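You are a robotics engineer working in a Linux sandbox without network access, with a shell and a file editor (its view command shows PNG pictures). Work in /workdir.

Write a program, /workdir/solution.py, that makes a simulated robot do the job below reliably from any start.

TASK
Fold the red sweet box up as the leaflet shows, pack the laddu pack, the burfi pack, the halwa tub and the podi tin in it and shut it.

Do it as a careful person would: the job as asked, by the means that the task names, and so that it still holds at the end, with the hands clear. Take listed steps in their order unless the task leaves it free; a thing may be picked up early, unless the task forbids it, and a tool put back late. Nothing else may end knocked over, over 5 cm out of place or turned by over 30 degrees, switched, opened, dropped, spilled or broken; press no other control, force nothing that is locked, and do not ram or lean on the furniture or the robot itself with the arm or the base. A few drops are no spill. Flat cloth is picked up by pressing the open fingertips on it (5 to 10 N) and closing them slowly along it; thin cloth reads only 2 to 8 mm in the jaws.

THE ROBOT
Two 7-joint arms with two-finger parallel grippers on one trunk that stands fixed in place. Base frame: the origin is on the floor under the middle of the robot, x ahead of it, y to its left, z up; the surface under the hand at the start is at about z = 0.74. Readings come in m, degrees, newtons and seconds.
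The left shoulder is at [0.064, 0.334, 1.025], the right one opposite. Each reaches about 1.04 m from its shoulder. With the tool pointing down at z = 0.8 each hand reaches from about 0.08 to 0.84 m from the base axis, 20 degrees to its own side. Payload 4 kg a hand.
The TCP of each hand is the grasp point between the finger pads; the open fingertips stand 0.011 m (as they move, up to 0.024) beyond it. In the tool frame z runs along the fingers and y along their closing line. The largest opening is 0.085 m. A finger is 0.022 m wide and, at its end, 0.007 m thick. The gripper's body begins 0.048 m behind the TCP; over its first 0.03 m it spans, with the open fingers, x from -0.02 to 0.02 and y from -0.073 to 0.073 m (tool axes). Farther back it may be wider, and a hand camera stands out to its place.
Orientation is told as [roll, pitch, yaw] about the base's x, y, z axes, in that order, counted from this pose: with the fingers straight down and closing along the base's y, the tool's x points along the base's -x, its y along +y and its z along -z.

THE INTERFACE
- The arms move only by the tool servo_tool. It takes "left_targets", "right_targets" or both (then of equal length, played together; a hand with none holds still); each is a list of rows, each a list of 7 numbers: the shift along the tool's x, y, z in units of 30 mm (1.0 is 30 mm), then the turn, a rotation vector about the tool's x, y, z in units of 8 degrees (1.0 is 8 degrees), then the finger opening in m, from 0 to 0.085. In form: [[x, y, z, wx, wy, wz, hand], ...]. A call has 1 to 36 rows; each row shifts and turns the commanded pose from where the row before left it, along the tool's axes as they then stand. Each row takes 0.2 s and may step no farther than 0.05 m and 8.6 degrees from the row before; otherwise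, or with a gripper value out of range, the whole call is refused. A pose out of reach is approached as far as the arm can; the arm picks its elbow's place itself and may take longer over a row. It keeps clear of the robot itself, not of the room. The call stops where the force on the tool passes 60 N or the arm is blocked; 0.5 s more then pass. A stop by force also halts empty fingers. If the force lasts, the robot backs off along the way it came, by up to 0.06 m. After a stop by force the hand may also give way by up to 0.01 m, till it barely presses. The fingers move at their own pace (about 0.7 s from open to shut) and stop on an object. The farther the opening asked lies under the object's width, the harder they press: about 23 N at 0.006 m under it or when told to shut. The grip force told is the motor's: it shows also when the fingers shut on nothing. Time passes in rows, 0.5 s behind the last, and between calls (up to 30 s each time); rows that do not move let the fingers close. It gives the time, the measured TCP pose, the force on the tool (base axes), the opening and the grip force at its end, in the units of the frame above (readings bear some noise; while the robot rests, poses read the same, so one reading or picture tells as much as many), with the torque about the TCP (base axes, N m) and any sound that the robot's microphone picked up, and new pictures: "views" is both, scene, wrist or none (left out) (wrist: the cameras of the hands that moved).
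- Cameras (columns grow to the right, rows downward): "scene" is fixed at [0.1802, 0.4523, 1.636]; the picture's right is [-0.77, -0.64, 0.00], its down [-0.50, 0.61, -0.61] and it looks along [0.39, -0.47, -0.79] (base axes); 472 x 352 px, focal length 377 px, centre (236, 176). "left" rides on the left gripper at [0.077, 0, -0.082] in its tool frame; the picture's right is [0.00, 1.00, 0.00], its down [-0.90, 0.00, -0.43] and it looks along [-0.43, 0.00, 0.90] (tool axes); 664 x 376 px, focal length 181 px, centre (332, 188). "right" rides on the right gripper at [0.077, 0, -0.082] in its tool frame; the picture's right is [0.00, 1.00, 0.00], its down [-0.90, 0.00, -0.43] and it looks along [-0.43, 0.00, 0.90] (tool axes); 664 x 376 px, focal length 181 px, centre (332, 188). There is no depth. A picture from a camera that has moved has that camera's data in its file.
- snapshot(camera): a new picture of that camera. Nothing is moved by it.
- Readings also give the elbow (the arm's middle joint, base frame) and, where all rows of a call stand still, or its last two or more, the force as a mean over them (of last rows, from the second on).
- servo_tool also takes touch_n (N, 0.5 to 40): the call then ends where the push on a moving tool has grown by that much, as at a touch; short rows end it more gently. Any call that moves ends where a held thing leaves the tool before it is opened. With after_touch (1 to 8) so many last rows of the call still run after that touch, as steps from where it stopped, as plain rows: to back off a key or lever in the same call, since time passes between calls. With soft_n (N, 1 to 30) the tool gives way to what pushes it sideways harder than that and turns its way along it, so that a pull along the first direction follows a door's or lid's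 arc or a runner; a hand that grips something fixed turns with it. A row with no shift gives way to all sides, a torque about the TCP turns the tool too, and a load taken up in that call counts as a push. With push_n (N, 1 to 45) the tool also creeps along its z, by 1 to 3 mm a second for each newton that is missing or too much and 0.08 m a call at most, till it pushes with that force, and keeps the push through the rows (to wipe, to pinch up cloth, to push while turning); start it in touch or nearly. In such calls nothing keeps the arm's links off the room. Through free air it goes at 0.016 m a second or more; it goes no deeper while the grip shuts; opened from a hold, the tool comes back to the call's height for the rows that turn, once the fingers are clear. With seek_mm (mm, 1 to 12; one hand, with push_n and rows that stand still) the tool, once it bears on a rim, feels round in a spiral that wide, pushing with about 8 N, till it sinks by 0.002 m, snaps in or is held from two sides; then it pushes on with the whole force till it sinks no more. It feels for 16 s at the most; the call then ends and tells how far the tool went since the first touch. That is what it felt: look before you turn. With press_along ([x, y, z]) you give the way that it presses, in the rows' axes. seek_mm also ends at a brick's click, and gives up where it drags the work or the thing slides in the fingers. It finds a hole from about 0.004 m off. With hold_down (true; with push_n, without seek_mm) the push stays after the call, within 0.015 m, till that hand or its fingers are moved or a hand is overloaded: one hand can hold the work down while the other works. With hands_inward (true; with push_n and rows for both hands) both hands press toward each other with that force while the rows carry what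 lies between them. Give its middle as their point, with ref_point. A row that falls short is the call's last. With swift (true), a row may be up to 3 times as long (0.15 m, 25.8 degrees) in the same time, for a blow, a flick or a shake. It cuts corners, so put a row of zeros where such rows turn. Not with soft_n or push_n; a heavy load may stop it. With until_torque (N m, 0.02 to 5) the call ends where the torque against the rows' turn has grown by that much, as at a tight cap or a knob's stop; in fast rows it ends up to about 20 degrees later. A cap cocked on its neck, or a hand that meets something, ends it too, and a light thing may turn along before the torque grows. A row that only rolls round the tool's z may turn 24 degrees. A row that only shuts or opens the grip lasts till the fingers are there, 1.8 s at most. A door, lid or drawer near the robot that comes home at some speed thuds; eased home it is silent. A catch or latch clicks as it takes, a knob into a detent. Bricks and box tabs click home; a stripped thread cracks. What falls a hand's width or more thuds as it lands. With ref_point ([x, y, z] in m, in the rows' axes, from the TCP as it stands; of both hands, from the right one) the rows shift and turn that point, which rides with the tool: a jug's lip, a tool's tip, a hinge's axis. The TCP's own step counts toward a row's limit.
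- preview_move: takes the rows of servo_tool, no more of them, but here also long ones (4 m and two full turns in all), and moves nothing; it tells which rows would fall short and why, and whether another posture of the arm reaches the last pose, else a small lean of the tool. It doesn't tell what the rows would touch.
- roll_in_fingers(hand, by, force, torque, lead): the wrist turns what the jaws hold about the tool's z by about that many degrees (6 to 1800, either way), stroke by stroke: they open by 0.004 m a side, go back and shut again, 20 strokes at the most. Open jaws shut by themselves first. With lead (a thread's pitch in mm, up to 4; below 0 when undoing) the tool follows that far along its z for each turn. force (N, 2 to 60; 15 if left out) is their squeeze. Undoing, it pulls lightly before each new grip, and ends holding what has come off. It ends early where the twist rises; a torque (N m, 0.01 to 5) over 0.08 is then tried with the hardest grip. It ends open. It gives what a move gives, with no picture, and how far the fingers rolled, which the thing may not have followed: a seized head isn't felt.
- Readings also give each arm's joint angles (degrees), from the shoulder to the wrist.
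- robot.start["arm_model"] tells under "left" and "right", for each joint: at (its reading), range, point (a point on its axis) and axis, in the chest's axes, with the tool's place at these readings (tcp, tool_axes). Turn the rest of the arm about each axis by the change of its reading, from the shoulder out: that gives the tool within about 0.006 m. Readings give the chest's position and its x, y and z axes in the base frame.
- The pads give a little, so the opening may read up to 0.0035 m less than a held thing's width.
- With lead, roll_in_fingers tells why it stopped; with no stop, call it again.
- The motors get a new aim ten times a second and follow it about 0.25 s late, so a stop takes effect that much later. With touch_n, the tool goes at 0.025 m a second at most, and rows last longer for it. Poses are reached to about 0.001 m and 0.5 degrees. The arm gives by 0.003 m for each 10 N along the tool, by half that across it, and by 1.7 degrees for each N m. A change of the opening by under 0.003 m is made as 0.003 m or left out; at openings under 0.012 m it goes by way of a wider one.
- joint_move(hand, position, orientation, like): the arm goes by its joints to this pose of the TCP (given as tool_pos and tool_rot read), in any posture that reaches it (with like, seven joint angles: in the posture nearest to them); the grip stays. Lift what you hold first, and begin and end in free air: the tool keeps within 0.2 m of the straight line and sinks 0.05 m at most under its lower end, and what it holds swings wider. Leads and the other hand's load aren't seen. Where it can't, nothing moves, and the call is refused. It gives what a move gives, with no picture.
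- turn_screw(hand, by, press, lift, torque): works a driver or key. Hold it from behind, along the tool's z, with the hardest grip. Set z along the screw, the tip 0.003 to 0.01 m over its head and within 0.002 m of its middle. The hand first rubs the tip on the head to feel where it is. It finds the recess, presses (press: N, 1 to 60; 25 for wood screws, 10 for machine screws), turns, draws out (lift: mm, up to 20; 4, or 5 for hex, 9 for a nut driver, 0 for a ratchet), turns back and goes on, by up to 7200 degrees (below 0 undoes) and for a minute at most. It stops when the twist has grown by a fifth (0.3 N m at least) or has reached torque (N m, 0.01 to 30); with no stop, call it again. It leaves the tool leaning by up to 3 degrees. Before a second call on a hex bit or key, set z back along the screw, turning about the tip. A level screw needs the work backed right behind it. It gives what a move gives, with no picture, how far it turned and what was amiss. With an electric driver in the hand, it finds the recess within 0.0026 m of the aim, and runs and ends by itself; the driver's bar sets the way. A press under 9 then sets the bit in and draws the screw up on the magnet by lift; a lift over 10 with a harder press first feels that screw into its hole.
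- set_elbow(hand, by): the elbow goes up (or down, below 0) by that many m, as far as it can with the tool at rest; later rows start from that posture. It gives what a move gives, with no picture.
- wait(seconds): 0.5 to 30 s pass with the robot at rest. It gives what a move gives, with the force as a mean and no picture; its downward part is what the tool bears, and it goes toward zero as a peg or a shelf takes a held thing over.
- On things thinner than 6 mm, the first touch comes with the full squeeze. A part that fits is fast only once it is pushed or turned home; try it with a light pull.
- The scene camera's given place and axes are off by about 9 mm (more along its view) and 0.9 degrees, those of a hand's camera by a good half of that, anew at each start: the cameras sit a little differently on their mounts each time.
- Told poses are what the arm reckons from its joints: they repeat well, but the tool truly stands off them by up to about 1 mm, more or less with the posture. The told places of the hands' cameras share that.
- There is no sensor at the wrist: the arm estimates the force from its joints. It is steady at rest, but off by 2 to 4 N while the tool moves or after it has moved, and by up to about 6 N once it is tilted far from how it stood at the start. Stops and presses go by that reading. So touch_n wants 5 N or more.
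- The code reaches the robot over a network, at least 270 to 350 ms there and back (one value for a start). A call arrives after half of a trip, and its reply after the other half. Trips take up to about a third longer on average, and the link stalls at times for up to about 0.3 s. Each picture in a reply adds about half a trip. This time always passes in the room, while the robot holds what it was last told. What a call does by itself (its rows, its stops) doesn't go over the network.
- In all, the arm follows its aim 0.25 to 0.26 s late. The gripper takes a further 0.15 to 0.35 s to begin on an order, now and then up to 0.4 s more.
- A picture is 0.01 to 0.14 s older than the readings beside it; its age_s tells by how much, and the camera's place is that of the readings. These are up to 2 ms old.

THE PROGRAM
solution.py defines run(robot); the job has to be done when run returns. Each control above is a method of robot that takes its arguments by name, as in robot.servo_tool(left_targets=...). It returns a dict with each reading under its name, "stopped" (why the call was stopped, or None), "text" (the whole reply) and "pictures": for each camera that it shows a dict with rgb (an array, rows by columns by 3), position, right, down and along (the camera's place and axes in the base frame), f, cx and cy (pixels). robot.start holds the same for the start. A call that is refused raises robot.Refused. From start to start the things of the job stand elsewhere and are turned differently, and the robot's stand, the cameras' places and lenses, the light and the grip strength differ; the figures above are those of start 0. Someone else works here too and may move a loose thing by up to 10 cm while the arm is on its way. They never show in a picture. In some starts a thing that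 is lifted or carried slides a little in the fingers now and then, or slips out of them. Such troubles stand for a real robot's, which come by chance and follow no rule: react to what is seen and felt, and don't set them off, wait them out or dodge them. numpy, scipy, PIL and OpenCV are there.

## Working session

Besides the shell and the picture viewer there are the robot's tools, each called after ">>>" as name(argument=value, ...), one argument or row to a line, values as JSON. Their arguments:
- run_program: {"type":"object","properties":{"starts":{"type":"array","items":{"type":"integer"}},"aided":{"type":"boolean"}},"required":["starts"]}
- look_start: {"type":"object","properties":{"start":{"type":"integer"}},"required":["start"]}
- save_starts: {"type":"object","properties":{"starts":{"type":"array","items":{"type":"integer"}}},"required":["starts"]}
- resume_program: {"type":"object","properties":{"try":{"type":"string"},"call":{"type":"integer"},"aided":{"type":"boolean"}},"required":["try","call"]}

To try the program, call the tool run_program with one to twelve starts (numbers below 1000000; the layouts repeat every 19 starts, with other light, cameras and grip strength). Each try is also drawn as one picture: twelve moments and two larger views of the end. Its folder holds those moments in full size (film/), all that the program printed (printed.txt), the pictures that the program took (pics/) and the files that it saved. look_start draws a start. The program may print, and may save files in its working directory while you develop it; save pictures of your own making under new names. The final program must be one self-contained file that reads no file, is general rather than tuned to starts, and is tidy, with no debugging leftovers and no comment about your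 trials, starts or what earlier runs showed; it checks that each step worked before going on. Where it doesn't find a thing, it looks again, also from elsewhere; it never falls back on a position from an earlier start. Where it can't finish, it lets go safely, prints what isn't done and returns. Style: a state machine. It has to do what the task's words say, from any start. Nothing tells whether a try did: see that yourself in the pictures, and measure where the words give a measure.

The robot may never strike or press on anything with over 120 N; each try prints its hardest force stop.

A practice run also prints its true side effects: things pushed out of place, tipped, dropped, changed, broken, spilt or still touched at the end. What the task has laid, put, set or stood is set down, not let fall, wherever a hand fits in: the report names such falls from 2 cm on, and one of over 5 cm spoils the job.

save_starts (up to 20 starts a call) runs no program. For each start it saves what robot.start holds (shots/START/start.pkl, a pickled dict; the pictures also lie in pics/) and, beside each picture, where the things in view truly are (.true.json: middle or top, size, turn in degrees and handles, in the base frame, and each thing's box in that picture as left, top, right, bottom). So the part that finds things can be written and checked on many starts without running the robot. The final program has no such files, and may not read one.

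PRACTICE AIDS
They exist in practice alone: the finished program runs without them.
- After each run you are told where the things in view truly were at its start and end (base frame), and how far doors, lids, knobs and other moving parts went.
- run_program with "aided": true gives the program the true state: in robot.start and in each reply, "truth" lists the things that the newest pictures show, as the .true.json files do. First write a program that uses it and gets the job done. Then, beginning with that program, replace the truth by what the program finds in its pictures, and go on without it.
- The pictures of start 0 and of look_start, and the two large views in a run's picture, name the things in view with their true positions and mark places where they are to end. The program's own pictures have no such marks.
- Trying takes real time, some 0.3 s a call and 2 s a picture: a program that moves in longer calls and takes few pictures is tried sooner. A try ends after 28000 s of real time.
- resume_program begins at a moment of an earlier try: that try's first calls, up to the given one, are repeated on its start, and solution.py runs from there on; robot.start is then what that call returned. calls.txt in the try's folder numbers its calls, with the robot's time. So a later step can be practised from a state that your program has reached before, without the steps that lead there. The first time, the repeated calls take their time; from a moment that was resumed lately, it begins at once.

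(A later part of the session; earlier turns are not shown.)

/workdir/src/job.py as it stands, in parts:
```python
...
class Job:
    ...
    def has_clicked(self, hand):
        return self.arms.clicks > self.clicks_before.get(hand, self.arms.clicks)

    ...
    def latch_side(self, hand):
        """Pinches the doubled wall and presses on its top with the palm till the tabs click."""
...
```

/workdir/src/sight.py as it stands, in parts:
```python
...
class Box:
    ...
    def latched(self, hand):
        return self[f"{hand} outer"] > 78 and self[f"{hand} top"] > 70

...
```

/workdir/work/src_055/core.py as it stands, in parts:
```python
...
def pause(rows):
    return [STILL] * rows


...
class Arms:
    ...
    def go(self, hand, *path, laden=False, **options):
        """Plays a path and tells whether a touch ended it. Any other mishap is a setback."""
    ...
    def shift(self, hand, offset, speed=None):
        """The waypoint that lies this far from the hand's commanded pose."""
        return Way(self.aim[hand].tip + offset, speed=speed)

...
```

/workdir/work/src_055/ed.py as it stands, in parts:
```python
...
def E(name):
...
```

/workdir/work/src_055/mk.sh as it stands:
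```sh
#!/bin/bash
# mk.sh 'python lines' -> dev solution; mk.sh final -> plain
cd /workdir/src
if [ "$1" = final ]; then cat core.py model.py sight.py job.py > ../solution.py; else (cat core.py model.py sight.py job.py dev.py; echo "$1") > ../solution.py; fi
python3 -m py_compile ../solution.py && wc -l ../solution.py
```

```bash
cd /workdir/src; sed -n 400,770p job.py
```

```text
        arms = self.arms
        self.hold_for_back()
        self.take_flap()
        arms.go("left", *(self.flap_way(0, *slopes) for slopes in ((25, 90), (42, 92), (60, 97), (78, 107))), STILL, laden=True)
        arms.wait(4)
        arms.go("left", self.flap_way(0, 60, 96), self.flap_way(0, 45, 88), Way(opening=60), *pause(4))

    def crease_back(self):
        """Bends the back wall far over with a finger from behind, so that it springs back to about upright."""
        arms, hand, attitude, spot = self.arms, "left", (180, 30, 8), (-11, 0)
        self.hold_for_back()
        top, _ = self.point_of("tuck", (276.5, 25, 0))
        foot, _ = self.point_of("back", (114, 25, 0))

        def push(angle):
            point = arc((59, 25, CARD / 2), (1, 0), 44, angle) + vec(sind(angle), 0, -cosd(angle)) * CARD / 2
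            return self.way(point, attitude, speed=8, spot=spot)

        arms.travel(hand, self.way((top[0] + 45, 25, ALOFT), (180, 0, 8), 0.0, spot=spot))
        arms.reach(hand, self.way((top[0] + 40, 25, top[2] - 40), (180, 3, 8), spot=spot))
        arms.go(hand, self.way((top[0] + 15, 25, foot[2] + 85), (180, 12, 8), spot=spot),
                *(self.way(foot + (u, 0, z), (180, 38, 8), speed=15, spot=spot) for u, z in ((-12, 85), (-8, 20))),
                *(push(angle) for angle in (50, 65, 80, 95, 110, 120, 130, 140, 150) if angle > self.box["back"] + 15), STILL)
        arms.wait(7)
        attitude = (180, 40, 8)
        arms.go(hand, push(130), push(110), push(90))
        arms.reach(hand, self.way((100, 25, 45), attitude, spot=spot), self.way((175, 25, 110), (180, 10, 8)),
                   self.way((205, 25, ALOFT), (180, 0, 8)))

    def fold_front(self):
        """Takes the front wall up with a finger and bends it far over."""
        arms, hand, out, upright, spot = self.arms, "right", (-1, 0), (180, 0, 0), (11, 8)
        arms.travel(hand, self.way((-125, -110, ALOFT), upright, 0.0))
        self.hold("left", (15, -5, CARD), (345, 0, 30), 40)
        hinge, now = vec(-59.5, -56, CARD / 2), min(45, self.box["front"])
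        points = [np.maximum(arc(hinge, out, 55, angle) + (7, 0, -14), (-np.inf, -np.inf, 2)) for angle in np.linspace(now, 48, 5)]
        start = points[0] - X * 17
        arms.reach(hand, self.way(start + Z * 70, upright, spot=spot), self.way(start, upright, spot=spot))
        path = [self.way(point, upright, speed=6, spot=spot) for point in points]
        path += [self.way(hinge + (u, 0, z), (180, *lean), speed=8, spot=spot) for u, z, lean in ((-20, 33, (0, -12)), (1, 37, (-3, -20)))]

        def push(angle):
            point = arc(hinge, out, 44, angle) - vec(sind(angle), 0, cosd(angle)) * CARD / 2
            return self.way(point, (180, -5, -22), speed=8, spot=spot)

        arms.go(hand, *path, *map(push, (105, 120, 135, 147)), STILL)
        arms.wait(7)
        arms.go(hand, *map(push, (130, 110, 90, 70, 55)), self.way((-110, -90, 100)))

    def open_ears(self, hand):
        return [wall for wall in ("front", "back") if self.box[f"{hand} {wall} ear"] < 62]

    def fold_ears(self, hand, walls=()):
        side = SIDE[hand]
        self.stand_back(hand)
        self.hold_base(OTHER[hand])
        self.arms.reach(hand, self.way((0, side * 200, 110), (180 + 90 * side, 0, side * 15)))
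        for wall in walls or self.open_ears(hand):
            self.fold_ear(hand, wall)

    def fold_ear(self, hand, wall):
        """Sweeps an ear round its crease and well past a right angle."""
        arms, side, behind = self.arms, SIDE[hand], wall == "back"
        name = f"{hand} {wall} ear"

        def sweep(angle):
            leans = ((0, -5, -15, -22), (40, 35, 25, 15)) if behind else ((0,) * 4, (15,) * 4)
            along, across = (np.interp(angle, (0, 45, 90, 135), lean) for lean in leans)
            attitude = (180 + 90 * side, along, side * across)
            point, normal = self.point_of(name, (83 if behind else -83, side * 133, 0), {name: angle, wall: self.box[wall] + 3})
            return self.way(point - normal * finger_extent(attitude, normal), attitude, 0.0, 12)

        first, outward = sweep(-32), self.box.frame.axes[:, 1] * side * behind
        arms.reach(hand, Way(first.tip + outward * 70 + Z * 70, first.attitude), Way(first.tip + outward * 45 + Z * 15), first)
        arms.go(hand, *map(sweep, (-10, 10, 30, 50, 70, 90, 105, 120, 135, 153)), STILL)
        arms.wait(6)
        arms.go(hand, *map(sweep, (120, 100, 80, 60, 45)))
        arms.go(hand, self.offset(hand, (0, side * 30, 20)), self.way((0, side * 200, 110)))

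    def fold_side(self, hand):
        """Rolls a side wall up over the ears and down inside, and presses its tabs into their slots.

        An ear that sticks out blocks the wall, so the ears are folded again if it has been tried and has stayed down.
        """
        self.clicks_before.setdefault(hand, self.arms.clicks)
        lying = self.box[f"{hand} outer"] < 35
        if lying and (self.box[f"{hand} inner"] > 22 or self.open_ears(hand)):
            self.fold_ears(hand, ("front", "back"))
            self.let_go()
        self.stand_back(hand)
        self.hold_base(OTHER[hand])
        if lying:
            self.roll_side(hand)
        else:
            self.push_side_upright(hand)
        self.latch_side(hand)

    def has_clicked(self, hand):
        return self.arms.clicks > self.clicks_before.get(hand, self.arms.clicks)

    def push_side_upright(self, hand):
        """Rolls a wall in that has sprung back: one finger rides over the inner wall while the other pushes the outer one."""
        side = SIDE[hand]

        def jaws(inner, outer, speed=4, lean=0):
            (v, z), (across, drop) = (vec(*inner) + outer) / 2, (vec(*outer) - inner) * (1, -1)
            attitude = (180, lean, side * math.degrees(math.atan2(drop, across)))
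            return self.way((-11 - lean, side * v, z), attitude, math.hypot(across, drop), speed, (-11, 0))

        self.arms.travel(hand, self.way((0, side * 220, ALOFT), (180, 0, 0), OPEN))
        self.arms.reach(hand, jaws((185, 72), (269, 72), None))
        self.arms.go(hand, jaws((147, 73), (227, 48), 8), jaws((111, 77), (184, 35), 8), jaws((72, 77), (144, 33), 8),
                     jaws((66, 72), (125, 36)), jaws((63, 66), (108, 43)), jaws((60, 62), (102, 44)), *pause(4),
                     jaws((59, 48), (102, 48)), jaws((59, 47), (102, 47), lean=-28))

    def roll_side(self, hand):
        arms, side = self.arms, SIDE[hand]
        out, upright, spot = (0, side), (180, 0, 0), (0, side * 8)
        edge, _ = self.point_of(f"{hand} inner", (0, side * 212, 0))
        arms.travel(hand, self.way((0, side * 230, ALOFT), upright, 0.0))

        def behind(v, z, opening=0.0, lean=0, u=-11, speed=8):
            return self.way((u, side * (v + 8 + opening / 2), z), (180, lean, 0), opening, speed, (-11, 0))

        if edge[2] < 10:
            hinge = self.stand_at_edge(hand, edge[:2], out, upright, spot) - Y * side * 55
            arms.go(hand, *(self.way(arc(hinge, out, 55, angle) - Y * side * 7.7, upright, speed=6 if angle else 2, spot=spot)
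                            for angle in (0, 5, 15, 25, 35, 45, 50)), STILL)
            arms.wait(4)
            arms.go(hand, behind(205, 36))
        arms.reach(hand, behind(224, 25, speed=25), behind(222, 3))
        arms.go(hand, behind(208, 3), *(behind(98.5 + radius * cosd(angle), 1.4 + radius * sind(angle) - low) for angle, radius, low
                                        in ((18, 107, 21), (26, 105, 20), (34, 104, 19), (42, 104, 18), (50, 104, 17))),
                behind(139, 73, lean=-6, u=-8), *(behind(v, z, lean=-12, u=0) for v, z in ((103, 77), (80, 79), (62, 77))), STILL)
        views = self.views()
        lying, rolled = ({f"{hand} outer": outer, f"{hand} top": top, f"{hand} inner": inner}
                         for outer, top, inner in ((0, 4, 16), (90, 16, 50)))
        if self.box.but(lying).agreement(views) > self.box.but(rolled).agreement(views):
            raise Setback("the wall did not come up")
        arms.go(hand, behind(62, 77, 55, -12, 0, 4), *pause(4), behind(54, 64, 55, -18, 8), behind(52, 50, 55, -28, 20), STILL)

    def latch_side(self, hand):
        """Pinches the doubled wall and presses on its top with the palm till the tabs click."""
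        arms, side, helper = self.arms, SIDE[hand], OTHER[hand]
        walls_loose = not self.box.latched(helper)

        def span(inner, z, opening=None):
            return self.way((34, side * (inner + 100) / 2, z), (180, -46, 0), 100 - inner if opening is None else opening, 4, (-11, 0))

        def pinch(opening):
            """Closes low down and lifts a little, since the tabs rub on the base on their way to the slots."""
            arms.go(hand, span(100 - opening, 11), *pause(4), span(90, 12, 0.0), *pause(3), span(90, 17, 0.0), *pause(3))

        arms.go(hand, span(60, 46), *pause(2), span(63, 38), STILL)
        if walls_loose:
            self.pull_walls_upright(helper)
        arms.go(hand, span(65, 32))
        pinch(28)
        if walls_loose:
            self.withdraw(helper, 150)
        for cycle in range(9):
            if not 7 < arms.gap(hand) < 30:
                raise Setback("the doubled wall is not between the fingers")
            if arms.gap(hand) > 10.8 or cycle % 3 == 2:
                pinch(arms.gap(hand) + 4)
            arms.resync(hand)
            arms.press(hand, 40, *pause(8))
            loose = arms.gap(hand) + 3.3
            with contextlib.suppress(Setback):
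                arms.go(hand, arms.shift(hand, -Z * 8)._replace(opening=loose), *pause(4))
            if self.has_clicked(hand):
                break
            arms.go(hand, Way(opening=0.0), *pause(3), arms.shift(hand, Z * 8))
        arms.go(hand, arms.shift(hand, Z * 12)._replace(opening=loose + 1.5), Way(opening=loose + 13.5), *pause(3))

    def pull_walls_upright(self, hand):
        """Draws the front and back walls in by closing the jaws on the ears at the far end."""
        side = SIDE[hand]
        self.withdraw(hand, 90)
        self.arms.reach(hand, self.way((0, side * 98, 90), (180 + 90 * side, 0, 0), OPEN), self.way((0, side * 98, 68)))
        self.arms.go(hand, self.way((0, side * 98, 48), speed=4), *pause(3),
                     *(self.way((0, side * 98, z), opening=opening)
                       for z, opening in ((46, 80), (44, 75), (43, 70), (42, 65), (41, 60), (40, 55))), *pause(3))

    # ------------------------------------------------------------ the lid
    def fold_wing(self, hand):
        """Bends a wing far over onto the lid, which bears against the holding hand meanwhile."""
        arms, side, name = self.arms, SIDE[hand], f"{hand} wing"
        arms.travel(hand, self.way((40, side * 220, ALOFT), (180 + 90 * side, 0, side * 25), 0.0))
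        self.hold(OTHER[hand], (3, side * 5, CARD), (355 if side > 0 else 330, 0, -side * 15), 30)
        rest, now = self.box["lid"], self.box[name]

        def sweep(angle):
            lid = np.interp(angle, (0, 30, 70, 100, 156), (rest, -4, -4, -9, -21))
            attitude = (180 + 90 * side, np.interp(angle, (0, 90, 140), (16, 0, -8)), side * 46)
            point, normal = self.point_of(name, (166, side * np.interp(angle, (0, 90), (119, 123)), 0),
                                          {"back": 89, "lid": lid, name: angle})
            return self.way(point - normal * finger_extent(attitude, normal), attitude, 0.0, 10)

        first = sweep(now - 30)
        arms.reach(hand, Way(first.tip + self.box.frame.axes @ vec(0, side * 50, 20), first.attitude), first)
        angles = (-10, 0, 15, 30, 45, 60, 75, 90, 105, 120, 130, 140, 157)
        arms.go(hand, *(sweep(angle) for angle in angles if angle > now - 20), STILL)
        arms.wait(7)
        arms.go(hand, *map(sweep, (130, 110, 90, 70, 55)))
        arms.go(hand, self.offset(hand, (0, side * 70, 30)))

    def hold_wall(self):
        self.arms.travel("right", self.way((40, -110, ALOFT), (270, 0, 0), 0.0))
        self.hold("left", (-25, 102, 57), (270, 0, 18), 28)

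    def fold_tuck(self):
        """Takes the tuck flap between the fingers and turns it far over its crease."""
        arms, hand = self.arms, "right"
        self.hold_wall()
        lid, tuck = self.box["lid"], self.box["tuck"]

        def at(lid, tuck, beyond=22, v=-35, opening=None, speed=10):
            point, _ = self.point_of("tuck", (228 + beyond, v, CARD / 2), {"lid": lid, "tuck": tuck})
            return self.way(point, (270, min(5, 1 - lid - tuck), 0), opening, speed)

        arms.reach(hand, at(lid, tuck, 75, -120, 50.0, None), at(lid, tuck, 70, speed=None), at(lid, tuck))
        arms.grip(hand, 0)
        self.check_flap_held(hand)
        arms.go(hand, *(at(*angles) for angles in ((-22, 15), (-30, 40), (-37, 65), (-42, 90), (-45, 115)) if angles[1] > tuck),
                STILL, laden=True)
        arms.wait(6)
        self.check_flap_held(hand)
        self.box = self.box.but({"tuck": TUCK_AT_REST})
        arms.go(hand, at(-30, 92), at(-15, 70), Way(opening=40.0), *pause(3), at(-15, 70, 75), self.way((50, -40, ALOFT), (270, 0, 0)))

    def shut(self):
        """Takes the lid's corner between the open jaws, guides the tuck flap inside and presses the lid home."""
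        arms, hand, v, gap = self.arms, "right", -33, 36.0
        self.hold_wall()

        def attitude(lid):
            return 270, np.interp(lid, (5, 20, 35, 50, 58, 65, 72), (4, 2, -6, -17, -23, -28, -30)), 0

        def curl(lid, tuck, opening, speed=8):
            point, normal = self.point_of("tuck", (264, v, 0), {"lid": lid, "tuck": tuck})
            thickness = 7 * (attitude_matrix(attitude(lid))[:, 1] @ normal < 0)
            return self.way(point, attitude(lid), opening, speed, (0, -opening / 2 - thickness))

        def cradle(lid, tuck):
            closing = attitude_matrix(attitude(lid))[:, 1]
            faces = [self.point_of(name, (228, v, 0), {"lid": lid, "tuck": tuck}) for name in ("lid", "tuck")]
            levels = [normal @ (point + closing * sign * gap / 2) for (point, normal), sign in zip(faces, (-1, 1))]
            return self.way(np.linalg.solve([Y, *(normal for _, normal in faces)], [v, *levels]), attitude(lid), gap, 8)

        rest = self.box["lid"]
        home = [self.way((-36, v, z), (270, -22, 0), gap, spot=(0, gap / 2)) for z in (125, 72, 63)]
        if rest > 62:
            arms.reach(hand, home[0])
            arms.go(hand, *home[1:], touch_n=12)
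        else:
            first = curl(rest, TUCK_AT_REST - 11, 60.0, 20)
            arms.reach(hand, Way(np.append(first.tip[:2], TABLE + 228), opening=60.0), first)
            curling = ((-13, 70, 60.0), (-10, 90, 55.0), (-10, 110, 50.0), (-10, 125, 42.0))
            arms.go(hand, *(curl(max(lid, rest), tuck, opening) for lid, tuck, opening in curling), *pause(3),
                    *(cradle(*row) for row in ((5, 125), (20, 122)) if row[0] > rest))
            closing = [cradle(*row) for row in ((35, 120), (50, 118), (58, 118), (65, 116), (72, 110)) if row[0] > rest]
            if arms.go(hand, *closing, *home[1:], touch_n=12):
                raise Setback("the lid is caught on its way")
        arms.press(hand, 15, *pause(14))
        arms.wait(6)

    # ------------------------------------------------------------ the sweets
    def locate(self, sweet):
        """Looks for a sweet from two sides, first near where it was last seen."""
        last = self.sweets[sweet].origin if sweet in self.sweets else vec(460, -220, TABLE + TRAY)
        for reach in (160, 330):
            x, y = np.clip(last[:2], (380, -300), (540, self.box["y"] - 60)) if reach < 300 else (450, self.box["y"] - 200)
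            views = []
            for attitude in ((360, -10, 0), (200, 10, 0)):
                self.arms.travel("right", Way(vec(x, y, TABLE + ALOFT), vec(*attitude), 0.0))
                views += self.views(["right"])
            found = find_sweet(views, sweet, last, reach)
            if found:
                return found
        raise Setback(f"the {sweet.name} is not to be seen")

    def plan_grasp(self, sweet, found):
        """The frame under a sweet, turned as the arm takes it best, and an opening that keeps the fingers off other things."""
        card = np.vstack([RIMS[name][0][::2] @ axes.T + shift for name, (axes, shift) in self.box.placed().items()])
        low = np.vstack([card[card[:, 2] < TABLE + 62],
                         *(frame.to_base(sweet_rim(other)) for other, frame in self.sweets.items() if other is not sweet)])

        def play(frame):
            fingers = frame.to_base([(x, side * (sweet.length / 2 + 8), 0) for x in (-14, -7, 0, 8) for side in (1, -1)])
            return np.linalg.norm((low[:, None] - fingers)[..., :2], axis=-1).min()

        def ease(frame):
            way = frame.way(Z * (sweet.height - sweet.depth), (0, sweet.lean, 0))
            bulk = way.tip + np.array([(88, 0, -118), (60, 0, -185), (0, 0, -130)]) @ attitude_matrix(way.attitude).T
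            room = min(np.linalg.norm(card - point - Z * rise, axis=1).min() for point in bulk for rise in (0, 50))
            return min(comfort("right", way), 2 * (room - 55), 5 * (play(frame) - 5), 50) - abs(frame.yaw - 340) / 20

        yaws = range(100, 381, 20) if sweet.length == sweet.width else [(found.yaw + 90 + half - 40) % 360 + 40 for half in (0, 180)]
        best = max((Frame(*found.origin, yaw) for yaw in yaws), key=ease)
        return best, min(OPEN, sweet.length + np.clip(play(best) + 2, 7, 9 if self.box.holds(best.origin) else 22))

    def pick(self, sweet):
        """Takes a sweet, after a look from close by in case it has been moved. Gives the frame that it was taken in."""
        arms, hand, attitude = self.arms, "right", (0, sweet.lean, 0)
        found, fresh = self.sweets.get(sweet), False
        for _ in range(4):
            if found is None:
                self.withdraw(hand)
                found, fresh = self.locate(sweet), True
            self.sweets[sweet] = found
            frame, opening = self.plan_grasp(sweet, found)
            self.withdraw(hand)
            arms.travel(hand, frame.way(Z * (ALOFT + TABLE - frame.origin[2]), attitude, opening))
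            arms.reach(hand, frame.way(Z * (TABLE + 68 - frame.origin[2]), attitude))
            found = find_sweet(self.views([hand]), sweet, frame.origin, 120) or (found if fresh else None)
            if found and np.linalg.norm(found.origin - frame.origin) < 10:
                break
        else:
            raise Setback(f"the {sweet.name} does not stay in its place")
        twist = 0 if sweet.length == sweet.width else (found.yaw - frame.yaw) % 180 - 90
        self.sweets[sweet], frame = found, Frame(*found.origin, frame.yaw + twist)
        arms.reach(hand, frame.way(Z * (TABLE + 62 - frame.origin[2]), attitude, speed=15))
        if arms.feel(hand, frame.way(Z * (sweet.height - sweet.depth), attitude), 18, 6):
            arms.go(hand, arms.shift(hand, Z * 2))
        if not -1.8 < arms.grip(hand, sweet.length - 3.0) - sweet.length < 4.5:
            del self.sweets[sweet]
            raise Setback(f"the {sweet.name} is not between the fingers")
        return frame

    def pack(self, sweet):
        """Carries a sweet low to the box, over its wall and down onto its seat.

        One that has slipped into the box is set on its seat too, or is left there if the fingers cannot take it.
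        """
        arms, hand = self.arms, "right"
        if sweet in self.sweets and self.box.holds(self.sweets[sweet].origin):
            self.laid.add(sweet)
        frame = self.pick(sweet)
        self.laid.discard(sweet)
        del self.sweets[sweet]
        (u, v), front = sweet.seat, min(sweet.seat[0], -22)

        def bottom_at(u, v, z, yaw=360, speed=20):
            return self.way((u, v, z + sweet.height - sweet.depth), (yaw, *(turn(Z * yaw)[:2, 0] * sweet.lean)), speed=speed)

        from_u, from_v, _ = self.box.frame.to_local(frame.origin)
        yaws = np.linspace(frame.yaw - self.box["yaw"], 360, 5)
        path = [bottom_at(from_u, from_v, 38, yaws[0], 10)]
        if from_v < -125:
            path += [*(bottom_at(-70, -195, 38, yaw) for yaw in yaws), bottom_at(-35, -155, 38), bottom_at(-30, -150, 70)]
        else:
            path += [bottom_at(min(from_u, -22), from_v, 70, yaws[0]), *(bottom_at(front, v, 70, yaw) for yaw in yaws)]
        arms.go(hand, *path, bottom_at(front, v, 70), bottom_at(front, v, 55, speed=10), bottom_at(u, v, 36, speed=10),
                bottom_at(u, v, 28, speed=10), STILL, laden=True)
        arms.feel(hand, bottom_at(u, v, -9), 20, 5, laden=True)
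        arms.go(hand, arms.shift(hand, Z * 0.5)._replace(opening=sweet.length + 5.0), *pause(3))
        self.laid.add(sweet)
        arms.go(hand, bottom_at(u, v, 32, speed=10), bottom_at(front, v, 55), bottom_at(front - 10, v, 90))


def run(robot):
    Job(robot).run()
```

```bash
cd /workdir/src; cat dev.py
```

```text
# ---------------------------------------------------------------- development aids
import pickle, time, traceback, sys
np.set_printoptions(precision=1, suppress=True, linewidth=200)
TRUE = {"front": "front wall", "back": "back wall", "lid": "lid", "tuck": "tuck flap"}
for _h in HANDS:
    TRUE.update({f"{_h} {a}": f"{_h} {b}" for a, b in (("front ear", "front ear"), ("back ear", "back ear"), ("outer", "outer wall"),
                                                       ("top", "wall top"), ("inner", "inner wall"), ("wing", "lid wing"))})
_print, _trace = print, open("trace.txt", "w")
def print(*a, file=None, **k):
    if file is not None: return _print(*a, file=file, **k)
    _print(*a, file=_trace, flush=True)
    if not str(a[0]).startswith(("#", "   ", "survey")): _print(*(str(x)[:170] if "Traceback" not in str(x) and "File" not in str(x) else x for x in a))
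def short(n): return "".join(w[0] for w in n.split()).upper() if " " in n else n


class Spy:
    """Passes calls on to the robot and logs them."""
    def __init__(s, robot):
        s.robot, s.start, s.Refused, s.n, s.things, s.fresh, s.snaps, s.clock = robot, robot.start, robot.Refused, 0, {}, set(), [], 0
        s.log = open("log.txt", "w"); s.job = None; s.kin = {}; s.take(robot.start)

    def take(s, r):
        for t in r.get("truth") or []:
            s.things[t["name"]] = t; s.fresh.add(t["name"])

    def __getattr__(s, name):
        def call(**k):
            s.n += 1
            try: r = getattr(s.robot, name)(**k)
            except s.Refused as e:
                print("      REFUSED", s.n, name, str(e)[:80], {a: np.round(b, 2).tolist() for a, b in k.items() if a in ("position", "orientation", "like")}); raise
            s.take(r); s.clock = r.get("clock", s.clock)
            f, names = sys._getframe(1), []
            while f:
                if isinstance(f.f_locals.get("self"), Job) or f.f_code.co_name in ("feel", "press", "grip", "_correct"): names.append(f.f_code.co_name)
                f = f.f_back
            names = [n for n in names if n not in ("run", "attempt")]
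            h = k.get("hand") or k.get("camera") or ("left" if "left_targets" in k else "right")
            extra = " | ".join(l for l in r["text"].split("\n") if not l.startswith(("clock", "left_", "right_", "chest", "left j", "right j", "stops so far", "taken", "hardest")))
            extra = "touch" if "as much as was asked" in extra else extra[:160]
            if name == "snapshot":
                s.snaps.append(dict(n=s.n, hand=h, pic={a: b for a, b in r["pictures"][h].items() if a != "rgb"}, truth=r.get("truth"),
                                    png=cv2.imencode(".png", r["pictures"][h]["rgb"])[1].tobytes() if KEEP else None))
                print(s.n, "%.0f" % s.clock, "snap", h, "<".join(names), file=s.log); return r
            F = s.job.box.frame; R = Rotation.from_euler("xyz", r[h + "_tool_rot"], degrees=True).as_matrix() @ TOOL_DOWN
            tip = F.to_local(1000 * vec(*r[h + "_tool_pos"]) + R[:, 2] * tip_reach(min(85, max(0, 1000 * r[h + "_opening"]))))
            j, e = r[h + "_joint angles"], r[h + "_elbow"]
            bad = j[3] > 142 or j[3] < 8 or abs(j[6]) > 170 or abs(j[4]) > 170 or abs(j[5]) > 113 or (h == "left" and e[1] > 0.48)
            print(s.n, "%.0f" % s.clock, h[0], "<".join(names), tip, "g%.1f" % (1000 * r[h + "_opening"]), "F", np.round(vec(*r[h + "_ft_force"]) @ F.axes).astype(int),
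                  f"KIN {np.round(j).astype(int)} ey {e[1]:.2f}" if bad else "", extra, file=s.log, flush=True)
            return r
        return call


class DevJob(Job):
    def __init__(s, robot):
        super().__init__(robot); robot.job = s; s.records = []; s.t0 = time.time(); s.task = "survey"; s.faults = set()

    def views(s, hands=HANDS):
        views = super().views(hands)
        for v, snap in zip(views, s.robot.snaps[-len(hands):]):
            v.n = snap["n"]; snap["poses"] = [(*s.arms.pose(h), s.arms.gap(h)) for h in HANDS]
        return views

    def true(s):
        T, out = s.robot.things, {}
        if "red sweet box" in s.robot.fresh:
            b = T["red sweet box"]; out.update(x=1000 * b["centre"][0], y=1000 * b["centre"][1], yaw=wrap(b["yaw"] + 90))
        out.update({k: T["red sweet box " + n]["now"] for k, n in TRUE.items() if "red sweet box " + n in s.robot.fresh})
        return out

    def compare(s, ears):
        true = s.true(); tol = lambda k: 4.5 if k in "xy" else 2 if k == "yaw" else 10 if "ear" in k or "top" in k or "inner" in k else 4
        off = {k: v for k, v in true.items() if abs(wrap(s.box[k] - v)) > tol(k) and (ears or "ear" not in k) and "top" not in k}
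        if off: print("      VISION", " ".join(f"{short(k)} {s.box[k]:.0f}/{v:.0f}" for k, v in off.items()))
        if TRUST: s.box = s.box.but(off)

    def measure(s, views, guesses=None, shift=130):
        before = s.box; t = time.process_time(); ok = super().measure(views, guesses, shift)
        s.records.append(dict(task=s.task, views=[v.n for v in views], before=before.values, after=s.box.values, true=s.true(), ok=ok, guesses=guesses,
                              mounts={h: c.mount for h, c in s.cameras.items()}, cpu=time.process_time() - t))
        if not ok: print("      measure failed", [v.n for v in views])
        if TRUST and "x" in s.true():
            if not s.inspecting: s.compare(False)
            return True
        return ok

    def fault(s, name):
        if FAULTS and name in FAULTS[len(FAULTS) > 1 and int(s.robot.start["pictures"]["scene"]["rgb"].sum()) % len(FAULTS)] and name not in s.faults:
            s.faults.add(name); raise Setback("FAULT " + name)

    def latch_side(s, hand):
        s.fault("latch " + hand)
        def stall(*a, **k):
            try: s.fault("stall " + hand)
            except Setback: s.arms.wait(25); raise
            return Arms.press(s.arms, *a, **k)
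        s.arms.press = stall
        try: super().latch_side(hand)
        finally: del s.arms.press

    def shut(s):
        go, n = s.arms.go, [0]
        def spy(hand, *path, **k):
            if k.get("touch_n") == 12 and len(path) > 3:
                try: s.fault("shut early")
                except Setback: raise
                try: s.fault("shut late")
                except Setback: go(hand, *path[:4], **k); raise
            return go(hand, *path, **k)
        s.arms.go = spy
        try: super().shut()
        finally: del s.arms.go

    inspecting = False
    def check_unmoved(s):
        s.robot.fresh = set(); super().check_unmoved()

    def inspect(s, guesses):
        s.robot.fresh = set(); s.inspecting = True
        try: super().inspect(guesses)
        finally: s.inspecting = False
        s.compare(True)
        now = {**s.box.values, **s.true()}
        changed = " ".join(f"{short(k)}={v:.0f}" for k, v in now.items() if abs(v - s.shown.get(k, 0)) > 2.5)
        s.shown.update({k: v for k, v in now.items() if abs(v - s.shown.get(k, 0)) > 2.5})
        print(f"#{s.robot.n} {s.robot.clock:.0f}s {s.task[:24]}: {changed}", "packed %d" % len(s.packed) if s.task[:4] == "pack" else "")
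        s.records.append(dict(task=s.task, state=s.box.values, n=s.robot.n, sites=s.sites, packed=[w.name for w in s.packed],
                              sweets={w.name: (*f.origin, f.yaw) for w, f in s.sweets.items()}, mounts={h: c.mount for h, c in s.cameras.items()},
                              layout=dict(vars(s.layout), cells=None)))

    def attempt(s, name, act, guesses):
        s.task = name; print("==", name, file=s.robot.log); super().attempt(name, act, guesses)
        if STOP and name.startswith(STOP): raise KeyboardInterrupt

    def survey(s):
        s.shown = {}
        super().survey(); L = s.layout; T = s.robot.things; true = s.true()
        print("survey box %.0f %.0f %.1f" % tuple(s.box[k] for k in Box.POSE), "true %s" % vec(*(true.get(k, 0) for k in Box.POSE)), "edge", L.edge, "tray", L.tray,
              "leaf", [int(L.limit(y, y + 100)) for y in range(-100, 400, 100)], {k: tuple(map(int, v)) for k, v in s.sites.items()})
        print("   sweets", [(f.origin[:2] - 1000 * vec(*T[w.name]["centre"][:2])).round().tolist() if w.name in T else 0 for w, f in s.sweets.items()], [c.mount for c in s.cameras.values()])
        s.records.append(dict(task="survey", views=[x["n"] for x in s.robot.snaps], after=s.box.values, true=true, mounts={h: c.mount for h, c in s.cameras.items()}))
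        s.compare(True)
        if STOP == "survey": raise KeyboardInterrupt


def resume(job, path, call):
    rec = [r for r in pickle.load(open(path, "rb"))["records"] if r.get("n") == call][-1]
    job.box, job.sites, job.shown = Box(**rec["state"]), rec["sites"], {}
    job.layout = Layout.__new__(Layout); vars(job.layout).update(rec["layout"])
    job.sweets = {w: Frame(*rec["sweets"][w.name]) for w in SWEETS if w.name in rec["sweets"]}
    job.packed = {w for w in SWEETS if w.name in rec["packed"]}; job.laid = set(job.packed)
    for h in HANDS: job.cameras[h].mount = rec["mounts"][h]
    job.steps = job.steps[[x.name for x in job.steps].index(rec["task"]):]
    job.survey = lambda: None; job.robot.n = call


def run(robot):
    spy = Spy(robot)
    if RESUME:
        spy.start = dict(robot.start); spy.start.update({"arm_model": ARM[0], "chest position": ARM[1]})
    job = DevJob(spy)
    if RESUME: resume(job, *RESUME)
    try: job.run()
    except KeyboardInterrupt: pass
    except Exception: print(traceback.format_exc()[-1200:])
    print("wall %.0f s, calls %d" % (time.time() - job.t0, spy.n))
    pickle.dump(dict(snaps=spy.snaps, records=job.records), open("data.pkl", "wb"))
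TRUST, KEEP, STOP, RESUME, FAULTS = False, False, None, None, None
```

```bash
cd /workdir/src; cat ed.py; python3 - <<'EOF'
from ed import *
with E('job.py') as r:
    r('''        An ear that sticks out blocks the wall, so the ears are folded again if it has been tried and has stayed down.
        """
        self.clicks_before.setdefault(hand, self.arms.clicks)
''','''        An ear that sticks out blocks the wall, so the ears are folded again if it has been tried and has stayed down.
        A wall that has not clicked springs apart and would wedge between the fingers, so they then open wide.
        """
        clicks = self.arms.clicks
        self.clicks_before.setdefault(hand, clicks)
''')
    r('''        self.latch_side(hand)

''','''        try:
            self.latch_side(hand)
        finally:
            if self.arms.clicks == clicks:
                self.arms.go(hand, self.arms.shift(hand, Z * 8)._replace(opening=70.0), *pause(5))

''')
    r('''        walls_loose = not self.box.latched(helper)
''','''        walls_loose, clicks = not self.box.latched(helper), arms.clicks
''')
    r('''            if self.has_clicked(hand):
                break
''','''            if arms.clicks > clicks:
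                break
''')
EOF
./mk.sh 'FAULTS=[("stall right","latch left")]'
```

```text
"""usage: from ed import *; with E('job.py') as r: r(old,new)"""
import contextlib
@contextlib.contextmanager
def E(name):
    p='/workdir/src/'+name; s=[open(p).read()]
    def rep(a,b,upto=None):
        assert s[0].count(a)==1,(a,s[0].count(a))
        if upto: i=s[0].index(a); j=s[0].index(upto,i); s[0]=s[0][:i]+b+s[0][j:]
        else: s[0]=s[0].replace(a,b)
    yield rep
    open(p,'w').write(s[0])
1674 ../solution.py
```

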